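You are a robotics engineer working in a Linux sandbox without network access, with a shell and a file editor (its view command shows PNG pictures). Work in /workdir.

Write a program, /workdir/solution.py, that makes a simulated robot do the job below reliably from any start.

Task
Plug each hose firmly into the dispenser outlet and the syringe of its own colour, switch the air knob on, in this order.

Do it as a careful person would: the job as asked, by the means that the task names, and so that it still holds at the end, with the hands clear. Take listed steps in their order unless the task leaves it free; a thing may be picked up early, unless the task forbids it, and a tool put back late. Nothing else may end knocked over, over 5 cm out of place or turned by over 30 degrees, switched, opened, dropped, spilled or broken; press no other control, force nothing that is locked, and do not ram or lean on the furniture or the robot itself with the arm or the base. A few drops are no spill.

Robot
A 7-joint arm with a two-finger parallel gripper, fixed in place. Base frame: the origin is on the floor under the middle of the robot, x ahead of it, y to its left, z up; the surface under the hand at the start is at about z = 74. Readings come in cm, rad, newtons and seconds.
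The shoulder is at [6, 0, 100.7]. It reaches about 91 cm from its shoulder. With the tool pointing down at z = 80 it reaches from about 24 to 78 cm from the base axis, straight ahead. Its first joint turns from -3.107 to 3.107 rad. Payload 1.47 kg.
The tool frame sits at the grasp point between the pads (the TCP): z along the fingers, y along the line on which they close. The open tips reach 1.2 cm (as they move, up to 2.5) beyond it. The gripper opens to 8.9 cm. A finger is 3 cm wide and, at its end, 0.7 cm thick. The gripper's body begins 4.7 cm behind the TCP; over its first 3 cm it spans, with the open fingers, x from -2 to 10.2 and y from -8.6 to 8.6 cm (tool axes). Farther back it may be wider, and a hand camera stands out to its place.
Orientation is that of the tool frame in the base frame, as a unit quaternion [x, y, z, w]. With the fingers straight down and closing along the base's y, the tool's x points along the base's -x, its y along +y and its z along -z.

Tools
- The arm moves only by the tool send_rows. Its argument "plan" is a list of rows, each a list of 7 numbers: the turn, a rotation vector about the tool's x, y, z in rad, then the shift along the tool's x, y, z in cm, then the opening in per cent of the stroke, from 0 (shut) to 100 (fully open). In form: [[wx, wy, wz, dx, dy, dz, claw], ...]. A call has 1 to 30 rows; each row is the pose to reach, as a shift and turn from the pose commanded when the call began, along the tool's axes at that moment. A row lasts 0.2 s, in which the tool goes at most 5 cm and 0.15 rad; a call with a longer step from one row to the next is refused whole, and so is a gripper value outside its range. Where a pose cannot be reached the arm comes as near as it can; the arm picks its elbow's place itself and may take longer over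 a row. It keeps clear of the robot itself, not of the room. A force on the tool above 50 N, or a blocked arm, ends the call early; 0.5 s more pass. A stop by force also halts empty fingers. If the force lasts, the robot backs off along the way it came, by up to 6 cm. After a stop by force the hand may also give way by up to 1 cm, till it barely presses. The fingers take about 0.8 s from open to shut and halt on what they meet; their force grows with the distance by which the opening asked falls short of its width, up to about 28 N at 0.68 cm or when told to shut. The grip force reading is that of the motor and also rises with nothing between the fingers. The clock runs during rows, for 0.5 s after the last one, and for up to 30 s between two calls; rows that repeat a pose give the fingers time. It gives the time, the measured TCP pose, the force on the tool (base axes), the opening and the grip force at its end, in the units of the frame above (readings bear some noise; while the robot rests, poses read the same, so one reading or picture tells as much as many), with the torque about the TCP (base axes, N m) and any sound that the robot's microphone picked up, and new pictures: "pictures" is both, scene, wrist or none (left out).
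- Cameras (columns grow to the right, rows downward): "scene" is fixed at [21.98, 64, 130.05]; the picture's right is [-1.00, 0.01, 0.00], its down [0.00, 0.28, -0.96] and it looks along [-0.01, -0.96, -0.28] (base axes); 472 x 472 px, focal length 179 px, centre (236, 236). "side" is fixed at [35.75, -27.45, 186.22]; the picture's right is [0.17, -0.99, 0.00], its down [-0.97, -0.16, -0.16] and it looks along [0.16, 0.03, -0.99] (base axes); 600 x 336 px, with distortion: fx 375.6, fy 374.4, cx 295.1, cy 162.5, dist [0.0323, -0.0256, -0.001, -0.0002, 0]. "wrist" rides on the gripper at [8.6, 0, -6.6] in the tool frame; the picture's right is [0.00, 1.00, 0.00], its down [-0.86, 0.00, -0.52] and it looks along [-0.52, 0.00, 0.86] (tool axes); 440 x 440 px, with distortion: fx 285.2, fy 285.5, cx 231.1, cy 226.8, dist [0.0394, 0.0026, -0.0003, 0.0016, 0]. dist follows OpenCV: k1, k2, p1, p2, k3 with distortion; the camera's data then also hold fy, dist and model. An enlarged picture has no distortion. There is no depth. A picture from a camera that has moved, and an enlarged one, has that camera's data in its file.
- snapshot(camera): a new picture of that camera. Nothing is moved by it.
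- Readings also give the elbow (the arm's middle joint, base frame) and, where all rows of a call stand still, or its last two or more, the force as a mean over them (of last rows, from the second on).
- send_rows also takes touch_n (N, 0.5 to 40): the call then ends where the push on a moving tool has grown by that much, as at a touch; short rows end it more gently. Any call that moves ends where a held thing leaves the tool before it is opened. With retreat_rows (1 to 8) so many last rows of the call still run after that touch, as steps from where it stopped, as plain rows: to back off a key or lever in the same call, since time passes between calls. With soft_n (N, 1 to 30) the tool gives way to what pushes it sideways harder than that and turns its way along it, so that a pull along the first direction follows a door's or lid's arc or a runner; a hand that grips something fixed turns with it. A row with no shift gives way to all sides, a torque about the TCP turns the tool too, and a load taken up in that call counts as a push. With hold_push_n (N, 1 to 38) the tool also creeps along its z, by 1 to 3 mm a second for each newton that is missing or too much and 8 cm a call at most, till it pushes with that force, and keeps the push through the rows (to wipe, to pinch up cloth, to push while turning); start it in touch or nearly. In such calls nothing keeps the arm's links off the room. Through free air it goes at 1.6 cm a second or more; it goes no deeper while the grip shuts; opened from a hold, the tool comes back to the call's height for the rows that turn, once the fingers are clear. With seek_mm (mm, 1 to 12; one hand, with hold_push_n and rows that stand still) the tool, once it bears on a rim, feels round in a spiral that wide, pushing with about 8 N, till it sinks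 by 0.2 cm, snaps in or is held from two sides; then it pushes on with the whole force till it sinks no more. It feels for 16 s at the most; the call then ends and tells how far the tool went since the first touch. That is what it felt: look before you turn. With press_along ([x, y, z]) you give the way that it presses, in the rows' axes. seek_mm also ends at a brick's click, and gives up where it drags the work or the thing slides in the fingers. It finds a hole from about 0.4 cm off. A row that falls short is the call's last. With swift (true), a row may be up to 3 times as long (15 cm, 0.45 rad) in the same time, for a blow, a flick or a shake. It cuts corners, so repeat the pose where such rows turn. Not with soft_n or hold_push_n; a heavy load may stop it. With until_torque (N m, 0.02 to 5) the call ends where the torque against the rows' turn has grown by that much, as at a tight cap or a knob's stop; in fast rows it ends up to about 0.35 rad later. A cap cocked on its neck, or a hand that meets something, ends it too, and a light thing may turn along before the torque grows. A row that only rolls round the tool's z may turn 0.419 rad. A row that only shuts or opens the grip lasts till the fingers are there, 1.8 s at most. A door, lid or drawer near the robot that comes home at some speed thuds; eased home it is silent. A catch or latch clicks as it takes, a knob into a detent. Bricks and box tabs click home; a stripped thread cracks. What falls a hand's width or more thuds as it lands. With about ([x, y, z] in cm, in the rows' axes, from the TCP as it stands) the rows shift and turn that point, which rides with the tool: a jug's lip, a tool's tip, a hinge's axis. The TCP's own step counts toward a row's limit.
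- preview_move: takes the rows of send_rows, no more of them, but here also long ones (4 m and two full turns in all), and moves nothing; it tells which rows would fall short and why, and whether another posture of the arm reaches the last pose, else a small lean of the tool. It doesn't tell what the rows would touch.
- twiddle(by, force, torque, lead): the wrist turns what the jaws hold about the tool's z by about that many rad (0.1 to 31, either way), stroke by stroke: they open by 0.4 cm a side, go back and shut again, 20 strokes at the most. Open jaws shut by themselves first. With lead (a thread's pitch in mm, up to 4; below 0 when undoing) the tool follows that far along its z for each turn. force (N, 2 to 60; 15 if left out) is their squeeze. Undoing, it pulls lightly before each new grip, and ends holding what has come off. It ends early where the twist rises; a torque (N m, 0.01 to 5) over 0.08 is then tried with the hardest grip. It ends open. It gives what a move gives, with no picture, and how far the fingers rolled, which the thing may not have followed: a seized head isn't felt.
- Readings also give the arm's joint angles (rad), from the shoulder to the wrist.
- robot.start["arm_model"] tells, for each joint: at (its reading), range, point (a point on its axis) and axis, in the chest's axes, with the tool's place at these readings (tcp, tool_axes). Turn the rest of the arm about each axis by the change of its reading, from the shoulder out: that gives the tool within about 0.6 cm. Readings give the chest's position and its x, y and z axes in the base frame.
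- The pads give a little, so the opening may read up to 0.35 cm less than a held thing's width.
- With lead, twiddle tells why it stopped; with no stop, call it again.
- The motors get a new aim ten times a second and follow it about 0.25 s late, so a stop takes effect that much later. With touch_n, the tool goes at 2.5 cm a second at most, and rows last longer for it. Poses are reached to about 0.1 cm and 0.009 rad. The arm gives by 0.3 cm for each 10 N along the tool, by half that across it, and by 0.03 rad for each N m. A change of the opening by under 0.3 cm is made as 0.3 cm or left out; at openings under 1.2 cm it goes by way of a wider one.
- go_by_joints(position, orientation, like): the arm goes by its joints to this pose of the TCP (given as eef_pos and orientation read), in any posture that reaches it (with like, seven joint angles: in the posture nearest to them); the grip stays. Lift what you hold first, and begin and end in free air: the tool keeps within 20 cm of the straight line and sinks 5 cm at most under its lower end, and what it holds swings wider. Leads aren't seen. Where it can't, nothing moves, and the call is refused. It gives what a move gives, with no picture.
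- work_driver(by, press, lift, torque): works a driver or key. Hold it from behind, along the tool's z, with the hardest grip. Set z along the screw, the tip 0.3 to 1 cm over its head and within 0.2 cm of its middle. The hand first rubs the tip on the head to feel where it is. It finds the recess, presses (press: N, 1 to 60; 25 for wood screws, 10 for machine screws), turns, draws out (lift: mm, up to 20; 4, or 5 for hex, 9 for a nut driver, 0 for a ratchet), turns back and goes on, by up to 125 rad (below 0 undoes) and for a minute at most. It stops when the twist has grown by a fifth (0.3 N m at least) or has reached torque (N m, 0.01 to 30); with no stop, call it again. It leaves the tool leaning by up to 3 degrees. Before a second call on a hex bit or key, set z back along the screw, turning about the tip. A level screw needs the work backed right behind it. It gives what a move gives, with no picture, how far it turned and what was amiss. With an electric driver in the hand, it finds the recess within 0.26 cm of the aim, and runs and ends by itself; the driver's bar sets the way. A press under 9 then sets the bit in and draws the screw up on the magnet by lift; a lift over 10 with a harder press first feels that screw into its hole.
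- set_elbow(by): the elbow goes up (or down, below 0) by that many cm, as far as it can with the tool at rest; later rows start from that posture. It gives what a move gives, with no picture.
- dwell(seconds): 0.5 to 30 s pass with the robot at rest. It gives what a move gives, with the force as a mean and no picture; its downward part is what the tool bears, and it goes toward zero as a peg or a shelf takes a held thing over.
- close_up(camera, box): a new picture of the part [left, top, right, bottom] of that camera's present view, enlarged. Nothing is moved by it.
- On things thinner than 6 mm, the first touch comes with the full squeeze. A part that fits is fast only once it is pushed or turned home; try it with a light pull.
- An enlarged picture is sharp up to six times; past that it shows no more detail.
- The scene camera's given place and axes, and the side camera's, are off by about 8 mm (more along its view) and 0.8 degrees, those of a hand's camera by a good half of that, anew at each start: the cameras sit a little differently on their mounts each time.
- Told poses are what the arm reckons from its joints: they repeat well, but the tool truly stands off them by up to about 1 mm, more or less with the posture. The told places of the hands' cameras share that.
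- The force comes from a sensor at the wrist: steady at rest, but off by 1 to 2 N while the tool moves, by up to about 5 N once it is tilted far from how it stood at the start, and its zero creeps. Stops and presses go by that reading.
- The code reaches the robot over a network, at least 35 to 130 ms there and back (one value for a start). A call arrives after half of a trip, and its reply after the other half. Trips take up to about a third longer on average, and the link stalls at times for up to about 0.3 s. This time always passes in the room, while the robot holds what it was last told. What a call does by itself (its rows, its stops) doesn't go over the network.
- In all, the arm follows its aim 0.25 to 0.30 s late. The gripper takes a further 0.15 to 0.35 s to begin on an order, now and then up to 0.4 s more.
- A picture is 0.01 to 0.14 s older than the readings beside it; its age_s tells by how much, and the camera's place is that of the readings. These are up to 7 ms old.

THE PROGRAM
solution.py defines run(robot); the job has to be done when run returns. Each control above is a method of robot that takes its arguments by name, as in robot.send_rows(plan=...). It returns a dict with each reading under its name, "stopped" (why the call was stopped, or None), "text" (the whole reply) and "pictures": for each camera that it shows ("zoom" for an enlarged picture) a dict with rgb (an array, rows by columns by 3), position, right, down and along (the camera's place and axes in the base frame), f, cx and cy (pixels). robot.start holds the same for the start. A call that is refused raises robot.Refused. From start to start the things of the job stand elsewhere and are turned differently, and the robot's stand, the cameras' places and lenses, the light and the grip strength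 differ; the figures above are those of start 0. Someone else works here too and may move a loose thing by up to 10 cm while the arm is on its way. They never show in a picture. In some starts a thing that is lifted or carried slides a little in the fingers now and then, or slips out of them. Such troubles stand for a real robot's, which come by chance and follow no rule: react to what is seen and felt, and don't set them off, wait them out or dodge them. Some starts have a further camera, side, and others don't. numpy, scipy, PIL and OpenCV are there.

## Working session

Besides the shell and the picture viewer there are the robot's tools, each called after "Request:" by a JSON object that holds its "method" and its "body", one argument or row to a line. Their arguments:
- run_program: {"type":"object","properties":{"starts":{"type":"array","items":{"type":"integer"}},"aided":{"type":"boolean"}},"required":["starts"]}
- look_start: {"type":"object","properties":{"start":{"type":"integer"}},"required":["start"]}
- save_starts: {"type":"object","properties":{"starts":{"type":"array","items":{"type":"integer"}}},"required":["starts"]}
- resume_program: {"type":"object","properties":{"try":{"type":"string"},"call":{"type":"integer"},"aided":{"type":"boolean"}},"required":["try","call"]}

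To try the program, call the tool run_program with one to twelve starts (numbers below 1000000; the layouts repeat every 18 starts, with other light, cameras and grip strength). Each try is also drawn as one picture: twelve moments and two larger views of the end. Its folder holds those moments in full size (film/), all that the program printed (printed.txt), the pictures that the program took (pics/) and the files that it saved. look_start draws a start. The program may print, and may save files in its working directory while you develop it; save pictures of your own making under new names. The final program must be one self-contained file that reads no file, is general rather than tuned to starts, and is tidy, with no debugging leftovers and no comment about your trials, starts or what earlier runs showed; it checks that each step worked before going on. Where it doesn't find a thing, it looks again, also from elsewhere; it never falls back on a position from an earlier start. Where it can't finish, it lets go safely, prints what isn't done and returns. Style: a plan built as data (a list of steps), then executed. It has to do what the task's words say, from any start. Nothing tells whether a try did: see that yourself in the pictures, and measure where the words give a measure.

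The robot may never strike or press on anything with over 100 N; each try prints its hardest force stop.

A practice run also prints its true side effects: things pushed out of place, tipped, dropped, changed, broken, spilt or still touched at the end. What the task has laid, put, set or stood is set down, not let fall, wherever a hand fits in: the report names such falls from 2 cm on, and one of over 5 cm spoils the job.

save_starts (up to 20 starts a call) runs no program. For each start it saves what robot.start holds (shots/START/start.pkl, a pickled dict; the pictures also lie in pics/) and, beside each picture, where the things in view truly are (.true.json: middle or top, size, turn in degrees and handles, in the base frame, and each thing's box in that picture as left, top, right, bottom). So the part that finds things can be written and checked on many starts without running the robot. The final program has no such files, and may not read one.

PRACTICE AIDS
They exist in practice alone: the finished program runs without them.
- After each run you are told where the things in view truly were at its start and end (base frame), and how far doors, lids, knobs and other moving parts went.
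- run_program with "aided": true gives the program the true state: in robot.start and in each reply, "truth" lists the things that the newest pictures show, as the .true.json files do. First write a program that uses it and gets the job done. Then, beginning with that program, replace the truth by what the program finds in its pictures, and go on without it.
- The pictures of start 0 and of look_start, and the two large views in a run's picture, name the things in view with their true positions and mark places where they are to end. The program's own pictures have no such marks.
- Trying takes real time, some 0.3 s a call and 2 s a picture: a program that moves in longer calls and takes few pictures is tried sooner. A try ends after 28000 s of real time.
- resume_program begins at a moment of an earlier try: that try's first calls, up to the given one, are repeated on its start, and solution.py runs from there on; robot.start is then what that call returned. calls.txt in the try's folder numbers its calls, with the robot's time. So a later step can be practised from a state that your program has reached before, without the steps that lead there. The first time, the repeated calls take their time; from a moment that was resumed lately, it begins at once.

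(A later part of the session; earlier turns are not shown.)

View /workdir/v/wrist0.png

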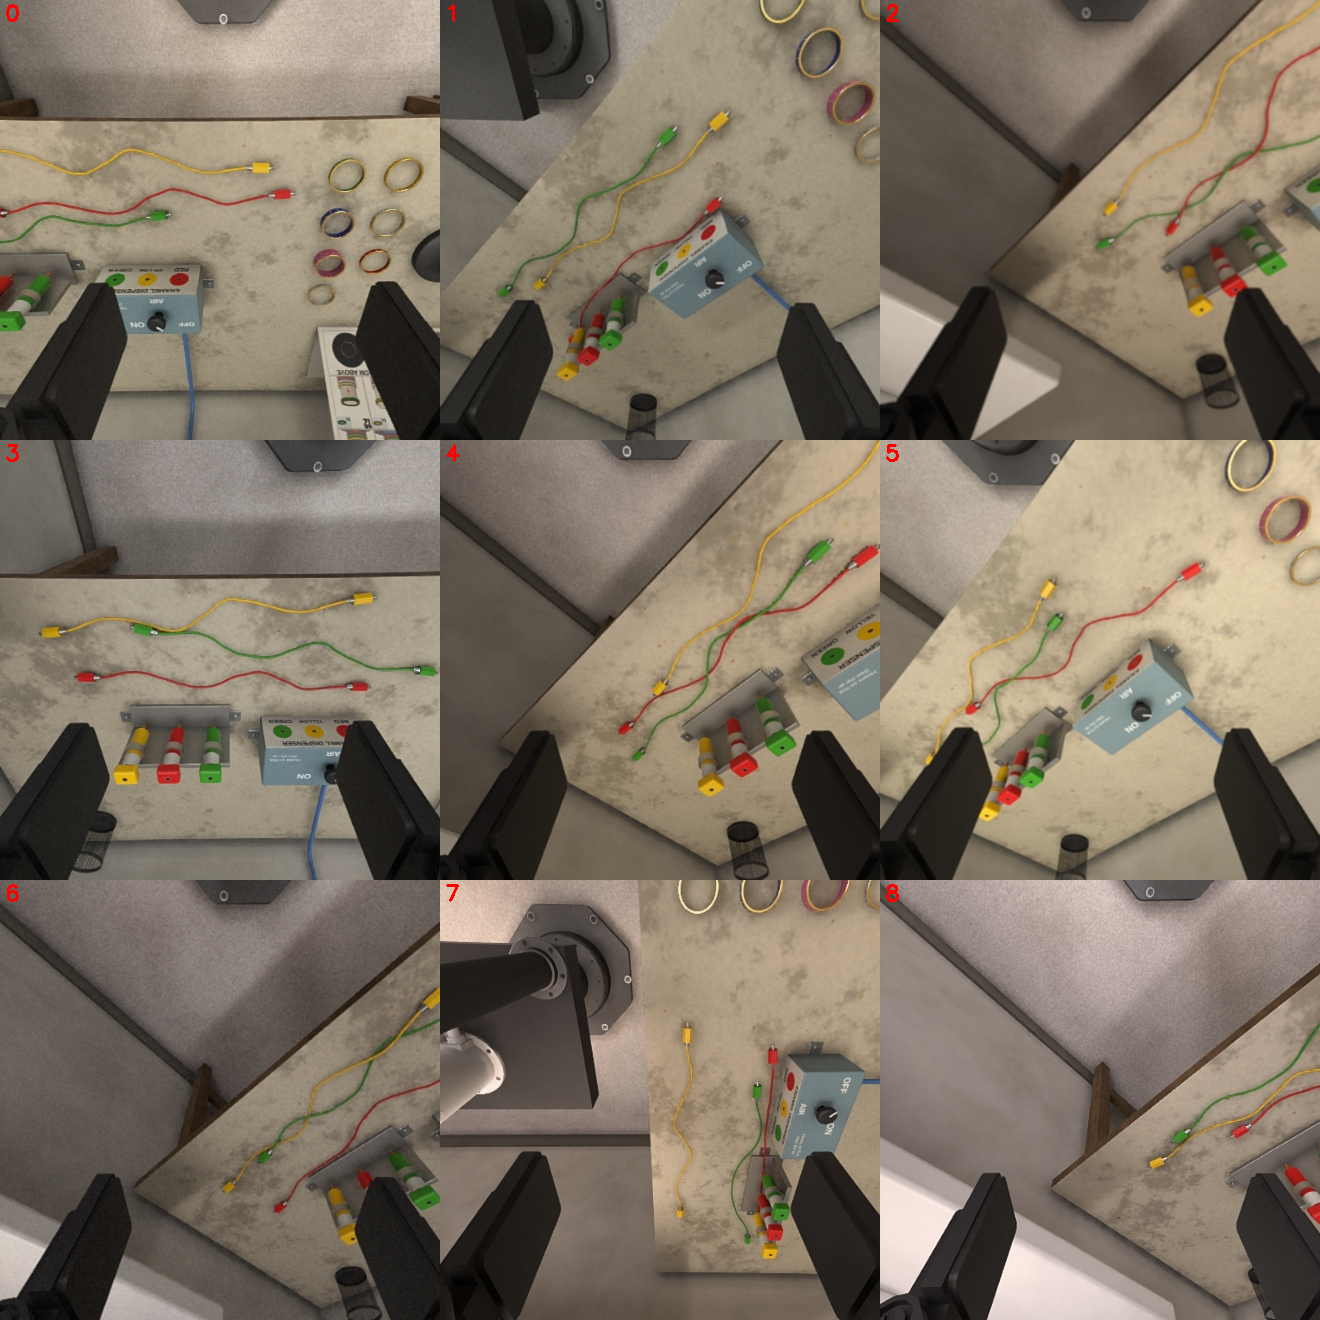

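View /workdir/v/side0.png

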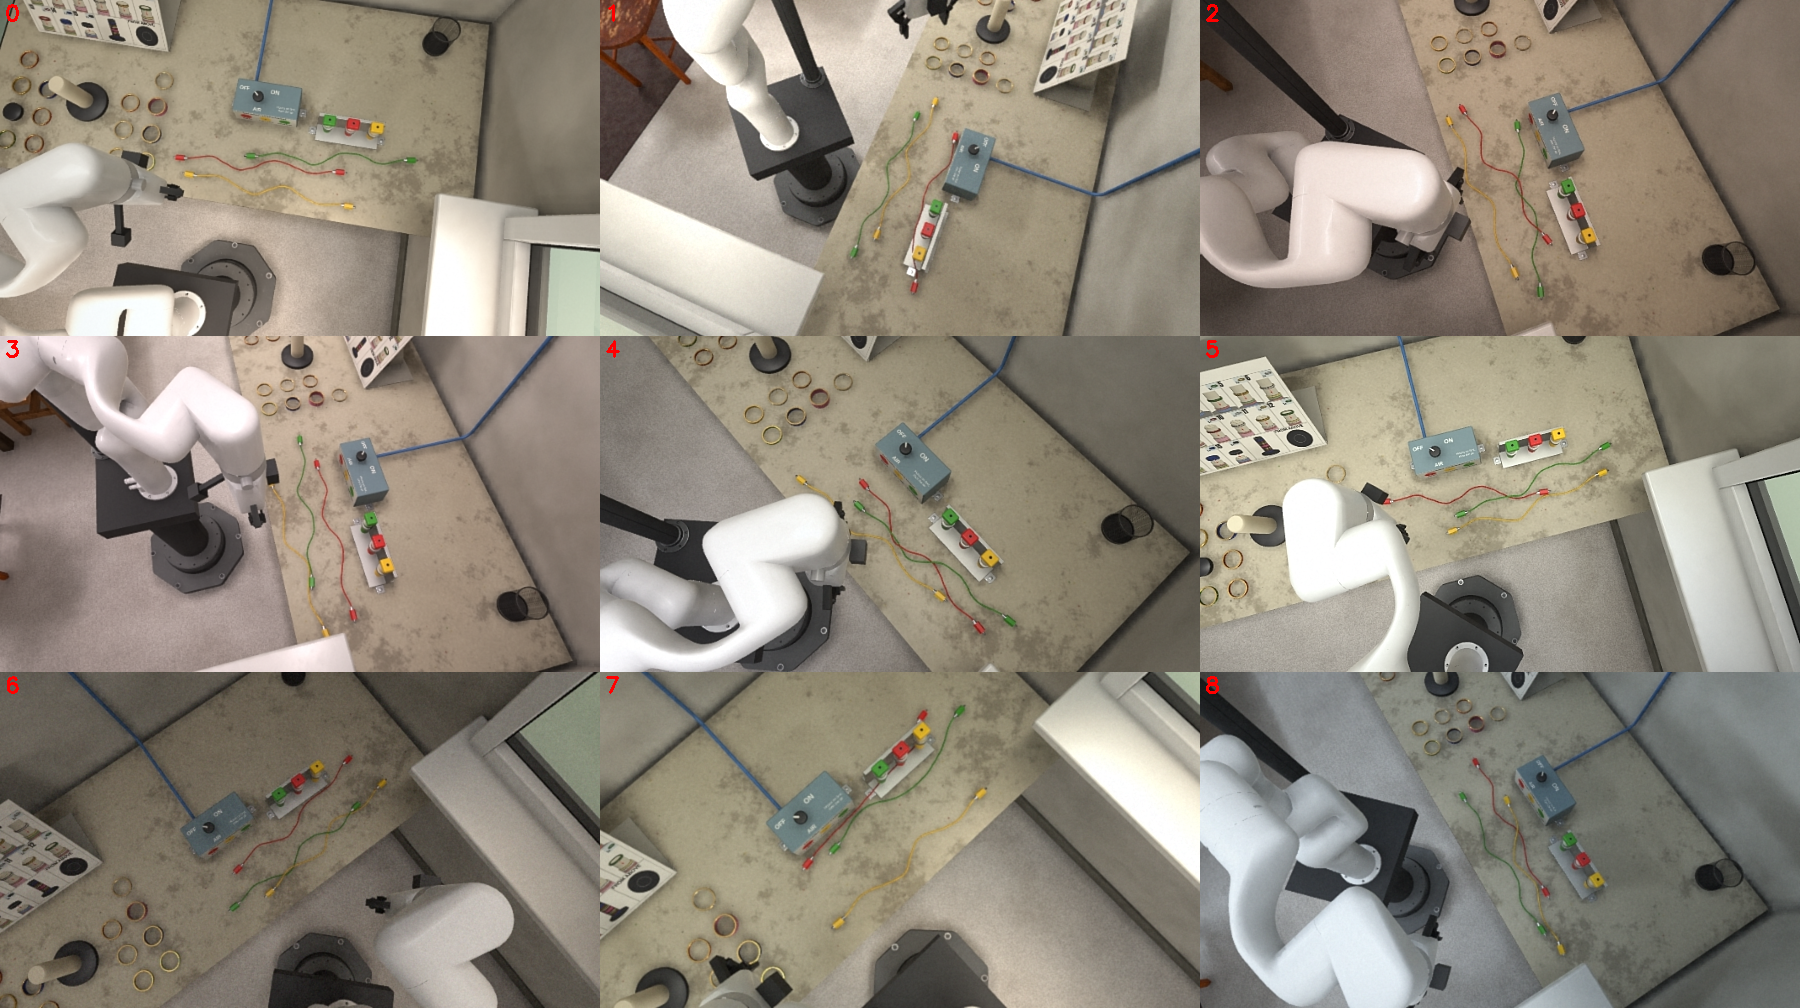

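View /workdir/v/side1.png

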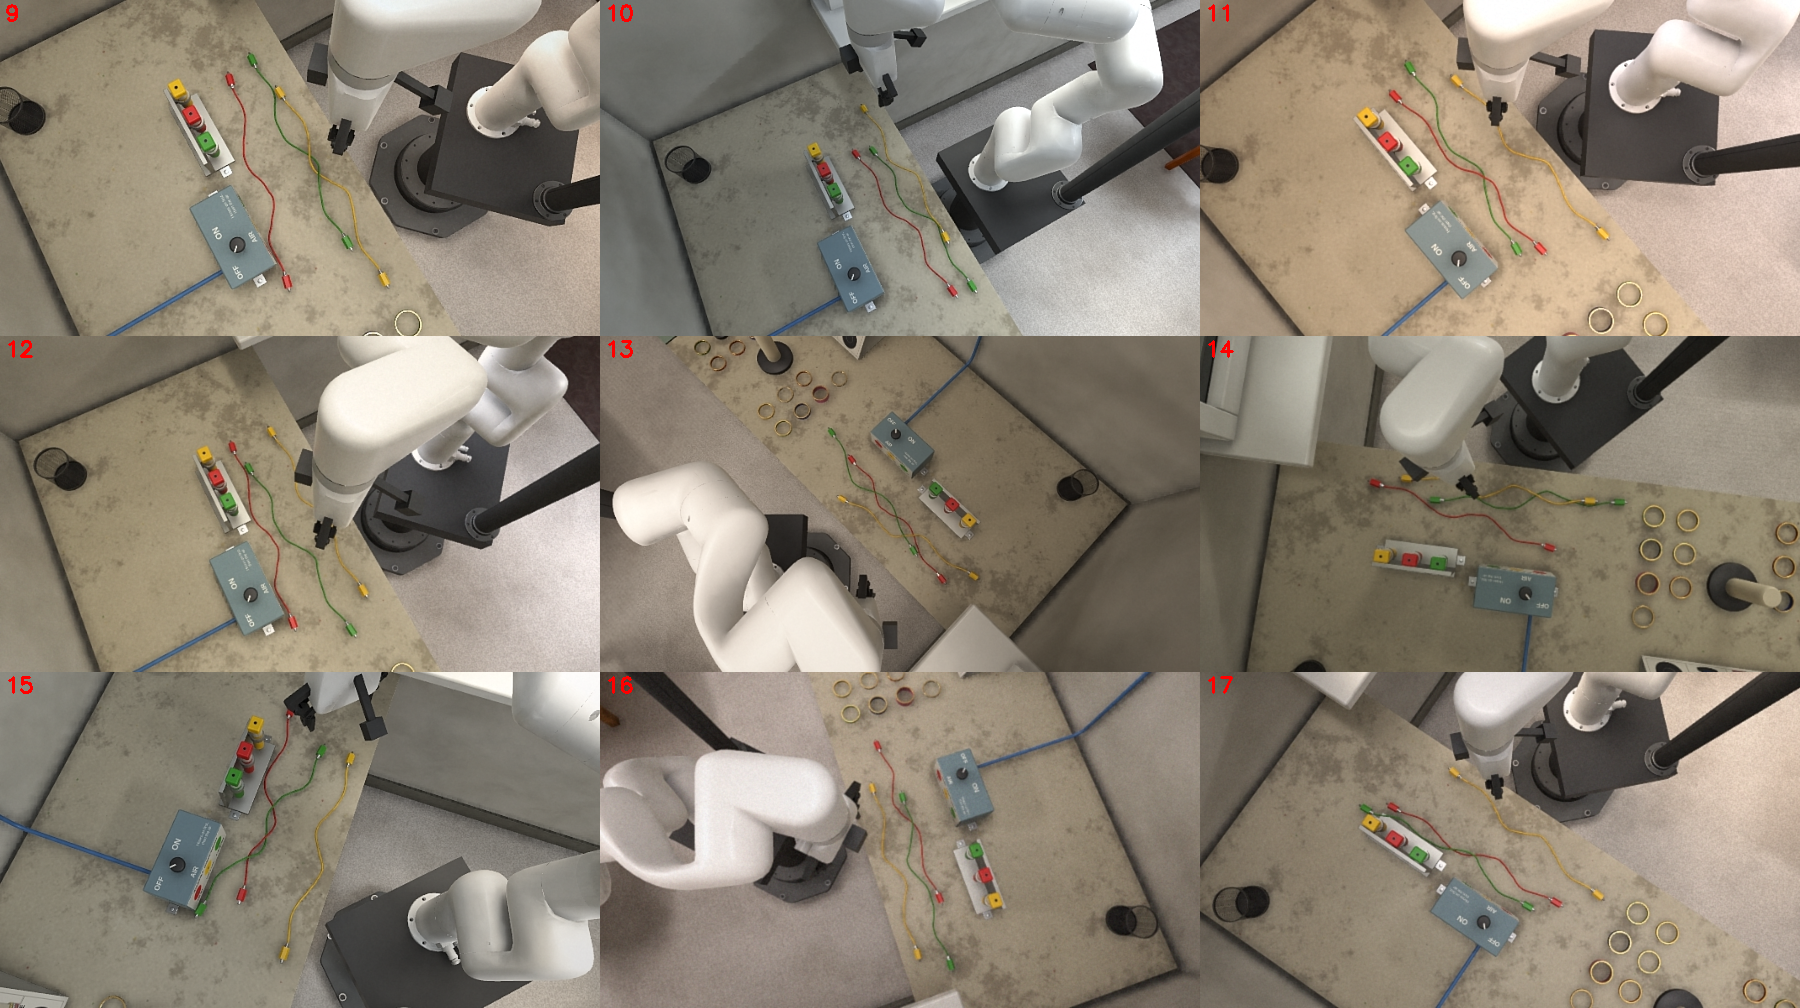

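View /workdir/v/scene0.png

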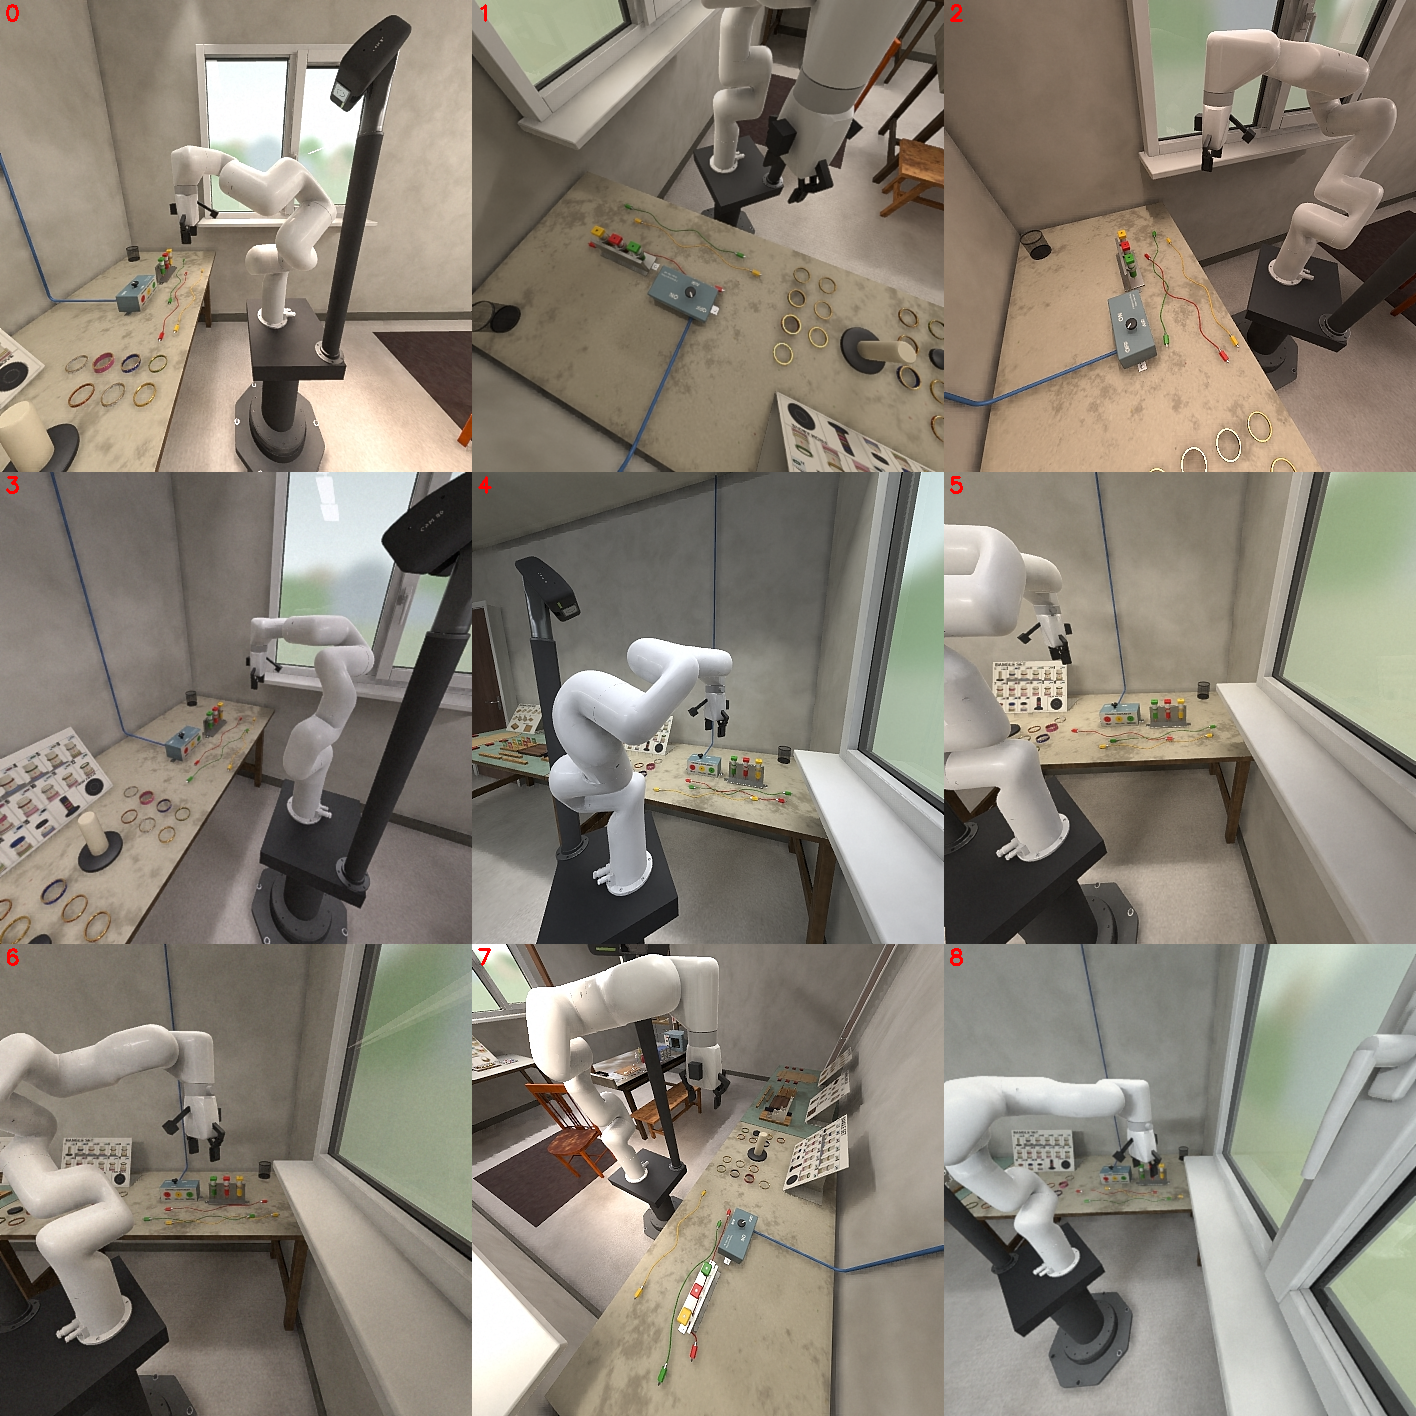

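```bash
cd /workdir; cat > lib0.py <<'E'
import numpy as np, cv2, pickle
from scipy.spatial.transform import Rotation as Rot
def unit(v):
    v=np.asarray(v,float); return v/np.linalg.norm(v)
class Arm:
    def __init__(s,robot):
        s.r=robot; s.take(robot.start); s.p=s.mp.copy(); s.R=s.mR.copy(); s.claw=100
    def take(s,o):
        s.o=o
        if 'eef_pos' in o:
            s.mp=np.array(o['eef_pos']); s.mR=Rot.from_quat(o['orientation']).as_matrix()
        return o
    def rows(s,p,R,step=4.0,turn=0.12,claw=None):
        d=s.R.T@(p-s.p); w=Rot.from_matrix(s.R.T@R).as_rotvec()
        n=max(1,int(np.ceil(max(np.linalg.norm(d)/step,np.linalg.norm(w)/turn))))
        return [[*(w*k/n),*(d*k/n),s.claw] for k in range(1,n+1)]
    def move(s,p,R=None,step=4.0,turn=0.12,**kw):
        p=np.array(p,float); R=s.R if R is None else R
        while True:
            rows=s.rows(p,R,step,turn); last=len(rows)<=29
            rows=rows[:29]
            if last: rows=rows+[rows[-1]]
            kw.setdefault('pictures','none')
            o=s.take(s.r.send_rows(plan=[[float(x) for x in r] for r in rows],**kw))
            r=np.array(rows[-1]); s.p=s.p+s.R@r[3:6]; s.R=s.R@Rot.from_rotvec(r[:3]).as_matrix()
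            if o['stopped']:
                print('STOPPED',o['text']); s.p=s.mp.copy(); s.R=s.mR.copy(); return o
            if last: return o
    def grip(s,claw):
        s.claw=claw
        return s.take(s.r.send_rows(plan=[[0,0,0,0,0,0,float(claw)]],pictures='none'))
def toolR(z,xhint):
    z=unit(z); y=unit(np.cross(z,xhint)); return np.column_stack([np.cross(y,z),y,z])
CAMP=np.array([8.6,0,-6.6]); CAMD=unit([-0.52,0,0.86])
def lookpose(target,dist,R):
    return np.array(target)-dist*(R@CAMD)-R@CAMP
def pitchR(head,tilt):
    f=np.array([np.cos(head),np.sin(head),0]); dn=np.array([0,0,-1.])
    return toolR(np.cos(tilt)*dn+np.sin(tilt)*f,-f*np.cos(tilt)+dn*np.sin(tilt))
E
cat lib0.py > solution.py; cat >> solution.py <<'E'
def run(robot):
    a=Arm(robot)
    print(robot.start.get('truth'))
    def look(t,d,head,tilt,zoom=None):
        R=pitchR(np.radians(head),np.radians(tilt))
        o=a.move(lookpose(t,d,R),R)
        print(o['text'])
        o=robot.snapshot(camera='wrist')
        for z in zoom or []:
            o=robot.close_up(camera='wrist',box=z)
        print(o['text'], {k:(v if k!='rgb' else v.shape) for p in o['pictures'].values() for k,v in p.items()})
    look([50,10.3,74.7],18,0,-31,[[190,190,270,270]])
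    look([45.4,6.5,74.7],18,0,10,[[190,190,270,270]])
    look([65,-14,79],26,0,15,[[130,130,330,330],[190,190,270,270]])
    look([69.6,-11.1,84],20,0,-20,[[150,150,310,310]])
    look([66,-36,86],30,0,10,[[120,120,340,340]])
    look([66,-36,88],22,0,-20,[[120,120,340,340],[190,190,270,270]])
E
```

```text
(no output)
```

Request:
{"method": "run_program", "body": {
  "starts": [0],
  "aided": true
}}

```text
start 0: the program ran to its end; ended at 14 s after 20 calls; force stops 0; side effects: none; picture: runs/002_start0/film.png
truly, at the start (base frame, cm): yellow hose middle [44.5, -17.7, 74.3]; yellow hose plug middle [45.4, 6.5, 74.7], turned -2.0 degrees; yellow hose plug middle [43.7, -41.9, 74.7], turned 178.0 degrees; green hose middle [57.1, -34.7, 74.3]; green hose plug middle [53.9, -10.6, 74.7], turned 8.0 degrees; green hose plug middle [60.4, -58.6, 74.7], turned -172.0 degrees; red hose middle [51.7, -13.8, 74.3]; red hose plug middle [50.0, 10.3, 74.7], turned 4.0 degrees; red hose plug middle [53.3, -38.0, 74.7], turned -176.0 degrees; air knob middle [69.6, -11.1, 84.2], turned to 0.0 degrees (shut 0.0, open 90.0); green bangle middle [47.0, 20.4, 74.4], turned 143.0 degrees; wide blue bangle middle [55.7, 20.4, 74.7], turned 124.0 degrees
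truly, at the end (base frame, cm): yellow hose middle [44.5, -17.7, 74.3]; yellow hose plug middle [45.4, 6.5, 74.7], turned -2.0 degrees; yellow hose plug middle [43.7, -41.9, 74.7], turned 178.0 degrees; green hose middle [57.1, -34.7, 74.3]; green hose plug middle [53.9, -10.6, 74.7], turned 8.0 degrees; green hose plug middle [60.4, -58.6, 74.7], turned -172.0 degrees; red hose middle [51.7, -13.8, 74.3]; red hose plug middle [50.0, 10.3, 74.7], turned 4.0 degrees; red hose plug middle [53.3, -38.0, 74.7], turned -176.0 degrees; air knob middle [69.6, -11.1, 84.2], turned to 0.0 degrees (shut 0.0, open 90.0)
truly, parts that move: air knob turns from 0 (shut) to 90 (open) degrees: 0 at the start, 0 to 0 on the way, 0 at the end

eef_pos: [68.52, -11.6, 94.15]
orientation: [-0.001, 0.993, 0.002, -0.114]
wrist_force: [-0.6, -0.1, -0.3]
ft_torque: [0.02, -0.08, -0.02]
gripper_width: 8.88
grasp_force: 0.0
joint angles: [-3.058, -1.197, 1.874, 0.485, 1.042, 1.977, 2.726]
elbow: [34.21, -2.71, 109.91]
out of reach, approached as far as the arm can: row 5 (row 5: joint 1 at its end (1 is at the shoulder); short by 0.5 cm and 0.017 rad)
joints allow a turn about the tool's z of: [0.349, -5.76]
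chest position: [0.0, 0.0, 100.7]
chest axes: [[1.0, 0.0, 0.0], [0.0, 1.0, 0.0], [0.0, 0.0, 1.0]]
2.76 times; it has an f, cx and cy of its own {'position': array([ 61.57, -11.66, 102.61]), 'right': array([-4.0e-04,  1.0e+00,  3.4e-03]), 'down': array([ 9.509e-01, -7.000e-04,  3.094e-01]), 'along': array([ 0.3094,  0.0034, -0.9509]), 'f': 786.7, 'cx': 223.2, 'cy': 211.1, 'age_s': 0.043, 'rgb': (440, 440, 3)}
clock: 12.7
eef_pos: [51.9, -36.57, 101.23]
orientation: [0.001, 0.99, 0.002, 0.144]
wrist_force: [0.0, -0.6, -0.4]
ft_torque: [0.07, -0.03, 0.04]
gripper_width: 8.88
grasp_force: 0.0
joint angles: [-2.805, -0.906, 1.497, 1.641, 1.185, 1.52, 1.803]
elbow: [29.31, 2.57, 119.1]
joints allow a turn about the tool's z of: [1.222, -5.061]
chest position: [0.0, 0.0, 100.7]
chest axes: [[1.0, 0.0, 0.0], [0.0, 1.0, 0.0], [0.0, 0.0, 1.0]]
2.01 times; it has an f, cx and cy of its own {'position': array([ 41.65, -36.59, 105.11]), 'right': array([0.0026, 1.    , 0.0035]), 'down': array([ 0.6723, -0.0045,  0.7403]), 'along': array([ 7.403e-01,  4.000e-04, -6.723e-01]), 'f': 573.8, 'cx': 222.4, 'cy': 213.4, 'age_s': 0.046, 'rgb': (440, 440, 3)}
clock: 14.0
eef_pos: [57.5, -36.5, 100.48]
orientation: [-0.001, 1.0, -0.002, 0.025]
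wrist_force: [0.1, 0.2, -0.1]
ft_torque: [-0.02, 0.01, 0.01]
gripper_width: 8.88
grasp_force: 0.1
joint angles: [-3.063, -1.08, 1.557, 1.143, 1.168, 1.754, 2.033]
elbow: [32.11, -3.21, 114.61]
out of reach, approached as far as the arm can: row 3 (row 3: joint 1 at its end (1 is at the shoulder); short by 1.6 cm and 0.07 rad)
joints allow a turn about the tool's z of: [1.047, -5.061]
chest position: [0.0, 0.0, 100.7]
chest axes: [[1.0, 0.0, 0.0], [0.0, 1.0, 0.0], [0.0, 0.0, 1.0]]
5.50 times; it has an f, cx and cy of its own {'position': array([ 48.49, -36.44, 106.64]), 'right': array([-0.0017,  1.    , -0.0014]), 'down': array([0.8287, 0.0022, 0.5598]), 'along': array([ 5.598e-01, -2.000e-04, -8.287e-01]), 'f': 1569.5, 'cx': 226.3, 'cy': 202.4, 'age_s': 0.039, 'rgb': (440, 440, 3)}
```

```bash
cd /workdir; ls runs/002_start0 runs/002_start0/pics; cat runs/002_start0/calls.txt; cat > mont.py <<'E'
import sys,cv2,numpy as np
def mont(files,out,cols=3,size=440):
    ims=[]
    for f in files:
        im=cv2.imread(f); h,w=im.shape[:2]; k=size/max(h,w)
        im=cv2.resize(im,(round(w*k),round(h*k)),interpolation=cv2.INTER_AREA if k<1 else cv2.INTER_CUBIC)
        c=np.zeros((size,size,3),np.uint8); c[:im.shape[0],:im.shape[1]]=im
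        cv2.putText(c,f.split('/')[-1][:-4],(3,14),0,0.45,(255,0,255),1); ims.append(c)
    while len(ims)%cols: ims.append(np.zeros_like(ims[0]))
    cv2.imwrite(out,np.vstack([np.hstack(ims[i:i+cols]) for i in range(0,len(ims),cols)]))
if __name__=='__main__':
    mont(sys.argv[4:],sys.argv[1],int(sys.argv[2]),int(sys.argv[3]))
E
python3 mont.py v/a.png 4 440 $(ls runs/002_start0/pics/*.png | grep -v 000_)
```

```text
runs/002_start0:
calls.txt
film
film.png
pics
printed.txt
solution.py

runs/002_start0/pics:
000_scene.json
000_scene.png
000_side.json
000_side.png
000_wrist.json
000_wrist.png
002_wrist.json
002_wrist.png
003_zoom.json
003_zoom.png
005_wrist.json
005_wrist.png
006_zoom.json
006_zoom.png
009_wrist.json
009_wrist.png
010_zoom.json
010_zoom.png
011_zoom.json
011_zoom.png
013_wrist.json
013_wrist.png
014_zoom.json
014_zoom.png
017_wrist.json
017_wrist.png
018_zoom.json
018_zoom.png
020_wrist.json
020_wrist.png
021_zoom.json
021_zoom.png
022_zoom.json
022_zoom.png
1 2.6 s send_rows
2 2.6 s snapshot
3 2.6 s close_up
4 4.6 s send_rows
5 4.7 s snapshot
6 4.7 s close_up
7 6.9 s send_rows
8 6.9 s snapshot
9 7.0 s close_up
10 7.0 s close_up
11 9.4 s send_rows
12 9.4 s snapshot
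13 9.5 s close_up
14 12.7 s send_rows
15 12.8 s snapshot
16 12.8 s close_up
17 14.0 s send_rows
18 14.0 s snapshot
19 14.1 s close_up
20 14.1 s close_up
```

View /workdir/v/a.png

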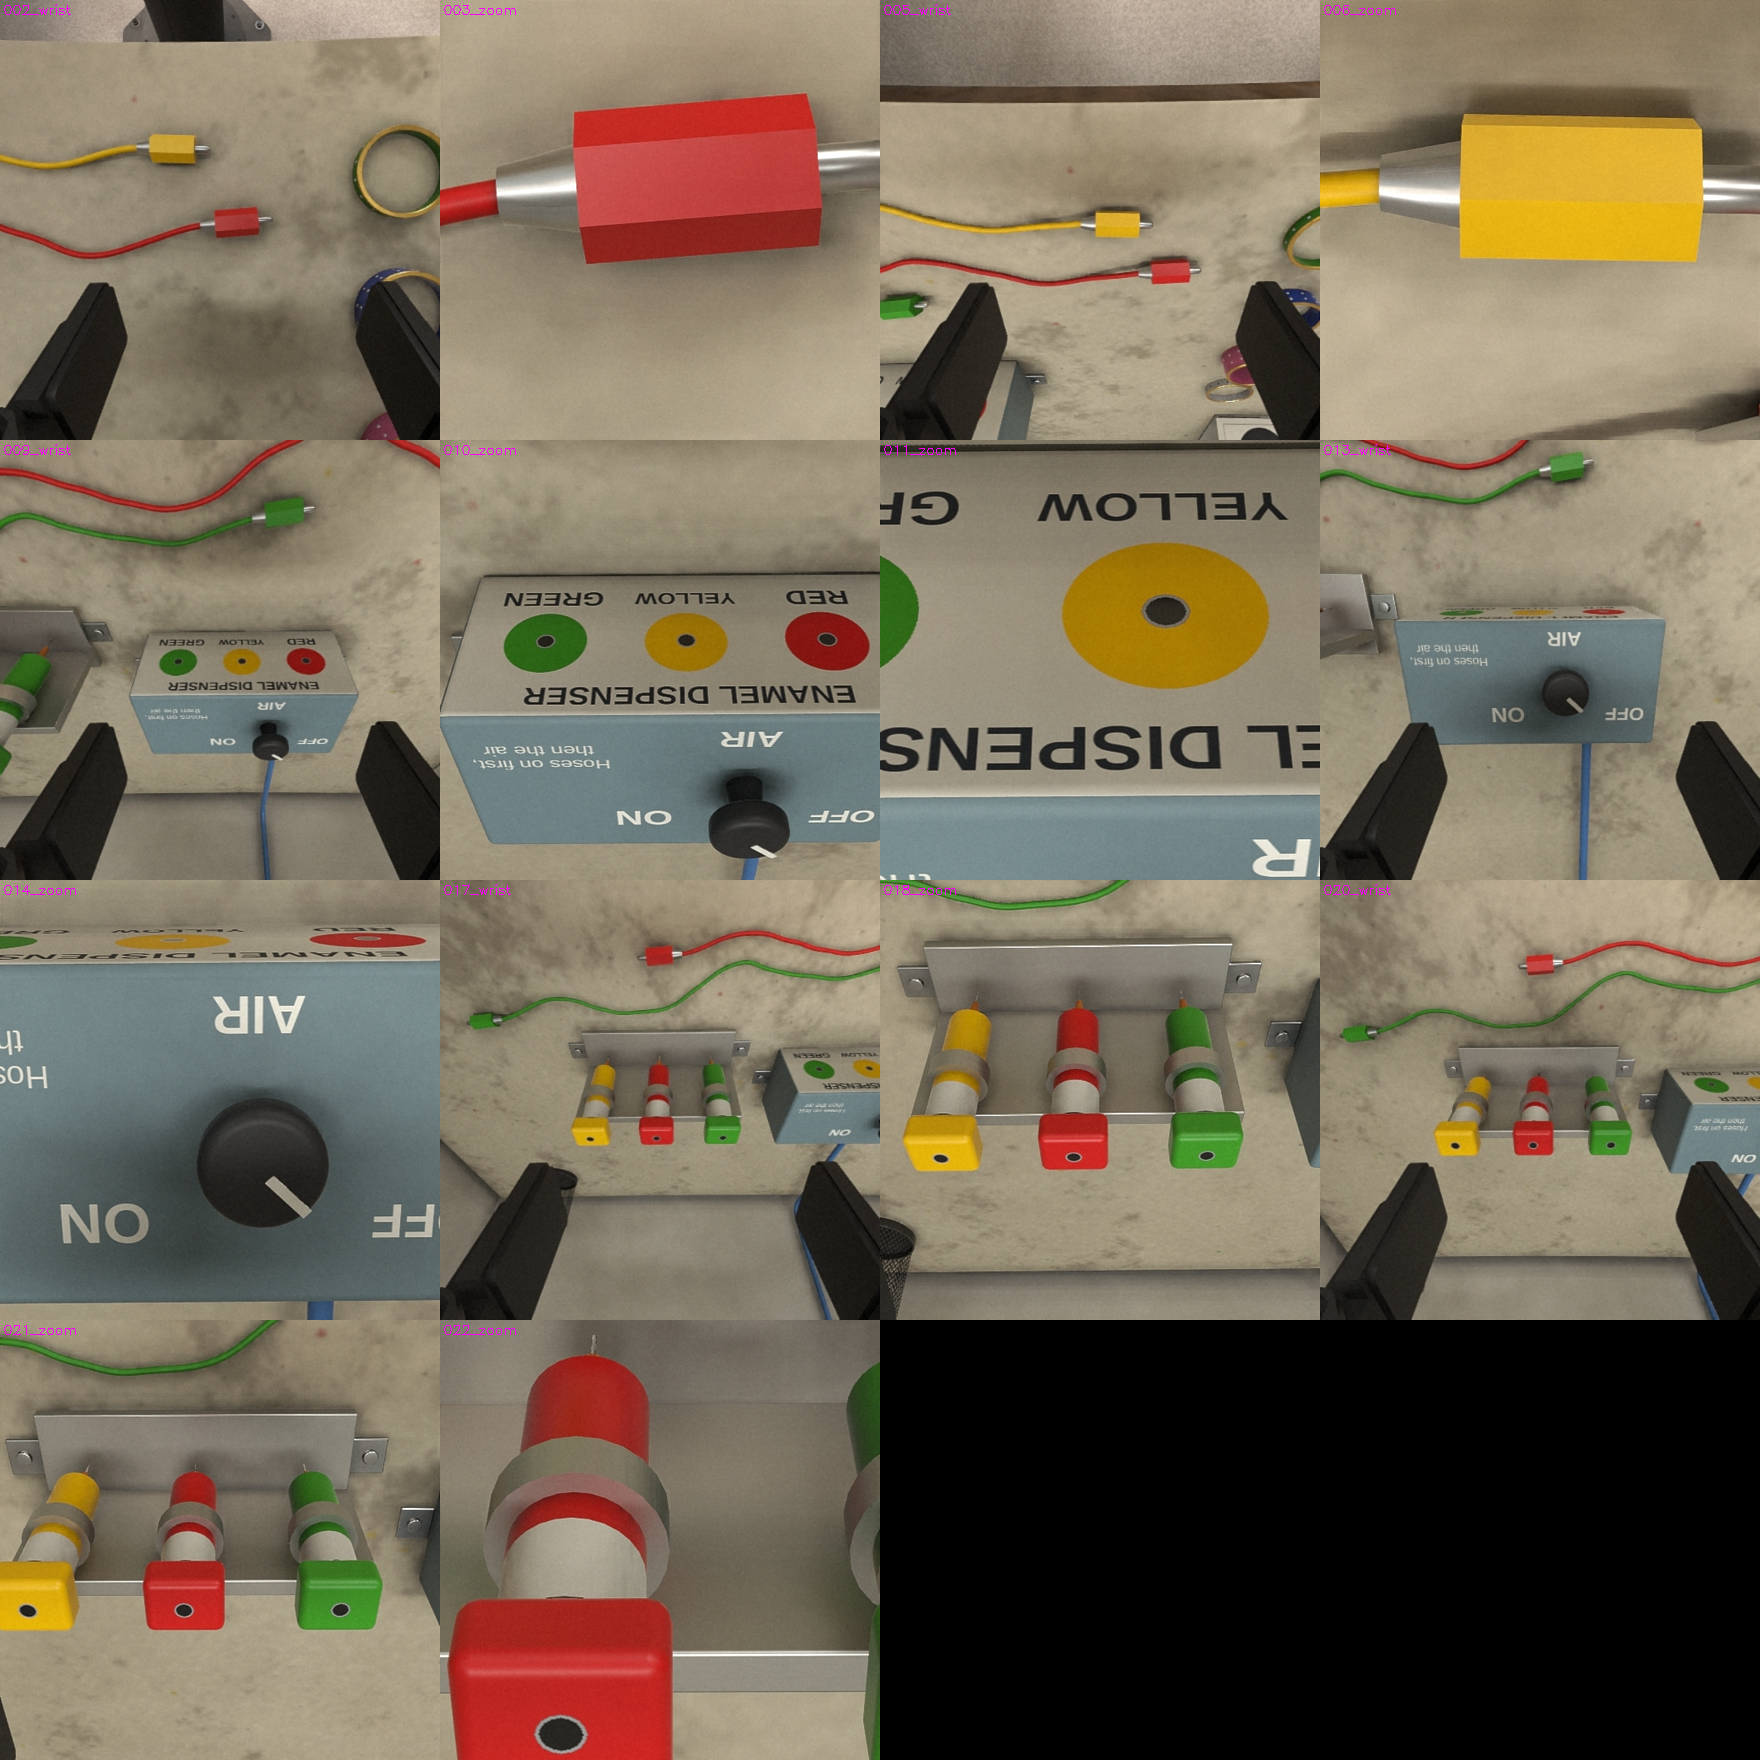

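```bash
cd /workdir; cat > t3.py <<'E'
import json,cv2,numpy as np
D='runs/002_start0/pics/'
def cam(n):
    c=json.load(open(D+n+'.json')); c={k:(np.array(v) if isinstance(v,list) else v) for k,v in c.items()}
    c['rgb']=cv2.imread(D+n+'.png')[:,:,::-1]; return c
def ray(c,u,v):
    if 'dist' in c:
        K=np.array([[c['f'],0,c['cx']],[0,c['fy'],c['cy']],[0,0,1]])
        x,y=cv2.undistortPoints(np.array([[[u,v]]],float),K,c['dist'])[0,0]
    else: x,y=(u-c['cx'])/c['f'],(v-c['cy'])/c['f']
    d=c['along']+x*c['right']+y*c['down']; return c['position'],d/np.linalg.norm(d)
def tri(rs):
    A=sum(np.eye(3)-np.outer(d,d) for o,d in rs); b=sum((np.eye(3)-np.outer(d,d))@o for o,d in rs)
    p=np.linalg.solve(A,b); return p.round(2),[round(np.linalg.norm(np.cross(p-o,d)),2) for o,d in rs]
def T(*a): return tri([ray(cam(n),u,v) for n,u,v in a])
def onz(n,u,v,z):
    o,d=ray(cam(n),u,v); return (o+d*(z-o[2])/d[2]).round(2)
print('out g',T(('010_zoom',106,201),('013_wrist',141,173)))
print('out y',T(('010_zoom',246,201),('014_zoom',173,60)))
print('out r',T(('010_zoom',387,199),('014_zoom',367,58)))
print('syr y',T(('018_zoom',60,278),('021_zoom',28,291)))
print('syr r',T(('018_zoom',194,277),('021_zoom',184,291)))
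print('syr g',T(('018_zoom',327,276),('021_zoom',341,290)))
print('disp top front L',T(('009_wrist',130,254),('013_wrist',76,179)))
print('disp top front R',T(('009_wrist',358,252),('013_wrist',346,179)))
print('disp top back L',T(('009_wrist',151,314),('013_wrist',95,305)))
print('disp top back R',T(('009_wrist',340,313),('013_wrist',333,302)))
for nm,p in (('plate FL',(45,61)),('plate FR',(352,64)),('plate BL',(62,131)),('plate BR',(335,133)),('earL',(17,82)),('earR',(380,82))): print(nm,onz('018_zoom',*p,74.4))
print('back top R',T(('018_zoom',364,233),('021_zoom',374,262)))
print('cap r FL',T(('018_zoom',160,258),('021_zoom',144,268)),T(('018_zoom',226,289),('021_zoom',223,309)))
print('needle r',T(('018_zoom',199,110),('021_zoom',195,144)))
for p in ((135,145),(380,160),(58,195),(376,205),(140,225)): print(onz('003_zoom',*p,75.5),onz('003_zoom',*p,74.75))
for p in ((200,222),(214,222),(258,219),(271,218)): print(onz('002_wrist',*p,74.75))
print('edge',onz('005_wrist',100,102,74),onz('005_wrist',400,99,74))
E
python3 t3.py; grep -E "joint angles|joints allow|out of" runs/002_start0/printed.txt | cut -c1-200
```

```text
out g (array([ 64.68, -18.96,  78.51]), [np.float64(0.12), np.float64(0.12)])
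out y (array([ 64.58, -13.06,  78.58]), [np.float64(0.03), np.float64(0.03)])
out r (array([64.53, -7.2 , 78.51]), [np.float64(0.02), np.float64(0.02)])
syr y (array([ 65.04, -44.72,  88.18]), [np.float64(0.0), np.float64(0.0)])
syr r (array([ 65.02, -38.03,  88.17]), [np.float64(0.02), np.float64(0.02)])
syr g (array([ 64.85, -31.39,  88.27]), [np.float64(0.01), np.float64(0.01)])
disp top front L (array([ 64.63, -22.38,  82.34]), [np.float64(0.07), np.float64(0.07)])
disp top front R (array([64.68, -3.47, 82.06]), [np.float64(0.07), np.float64(0.07)])
disp top back L (array([ 74.76, -22.6 ,  82.41]), [np.float64(0.01), np.float64(0.01)])
disp top back R (array([74.48, -2.91, 82.38]), [np.float64(0.43), np.float64(0.43)])
plate FL [ 61.45 -47.45  74.4 ]
plate FR [ 61.76 -28.51  74.4 ]
plate BL [ 66.98 -47.56  74.4 ]
plate BR [ 67.26 -28.78  74.4 ]
earL [ 62.97 -49.58  74.4 ]
earR [ 63.09 -26.51  74.4 ]
back top R (array([ 67.17, -28.46,  83.5 ]), [np.float64(0.13), np.float64(0.13)])
cap r FL (array([ 64.26, -39.73,  87.56]), [np.float64(0.04), np.float64(0.04)]) (array([ 66.04, -36.4 ,  88.2 ]), [np.float64(0.01), np.float64(0.01)])
needle r (array([ 64.73, -38.09,  75.06]), [np.float64(0.03), np.float64(0.03)])
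[49.29  9.37 75.5 ] [49.26  9.33 74.75]
[49.46 12.06 75.5 ] [49.44 12.14 74.75]
[49.83  8.52 75.5 ] [49.83  8.44 74.75]
[49.95 12.02 75.5 ] [49.95 12.09 74.75]
[50.17  9.42 75.5 ] [50.18  9.38 74.75]
[49.61  8.42 74.75]
[49.61  9.3  74.75]
[49.43 12.08 74.75]
[49.37 12.9  74.75]
edge [38.07  0.32 74.  ] [37.99 14.53 74.  ]
joint angles: [-2.19, -1.216, 1.801, 1.414, 0.97, 1.918, 2.731]
joints allow a turn about the tool's z of: [0.349, -6.283]
joint angles: [-1.258, -1.25, 1.41, 2.587, 1.386, 1.251, 2.41]
joints allow a turn about the tool's z of: [0.524, -6.283]
joint angles: [-2.094, -1.012, 1.429, 2.072, 1.244, 1.292, 2.07]
joints allow a turn about the tool's z of: [1.047, -5.585]
joint angles: [-3.058, -1.197, 1.874, 0.485, 1.042, 1.977, 2.726]
out of reach, approached as far as the arm can: row 5 (row 5: joint 1 at its end (1 is at the shoulder); short by 0.5 cm and 0.017 rad)
joints allow a turn about the tool's z of: [0.349, -5.76]
joint angles: [-2.805, -0.906, 1.497, 1.641, 1.185, 1.52, 1.803]
joints allow a turn about the tool's z of: [1.222, -5.061]
joint angles: [-3.063, -1.08, 1.557, 1.143, 1.168, 1.754, 2.033]
out of reach, approached as far as the arm can: row 3 (row 3: joint 1 at its end (1 is at the shoulder); short by 1.6 cm and 0.07 rad)
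joints allow a turn about the tool's z of: [1.047, -5.061]
```

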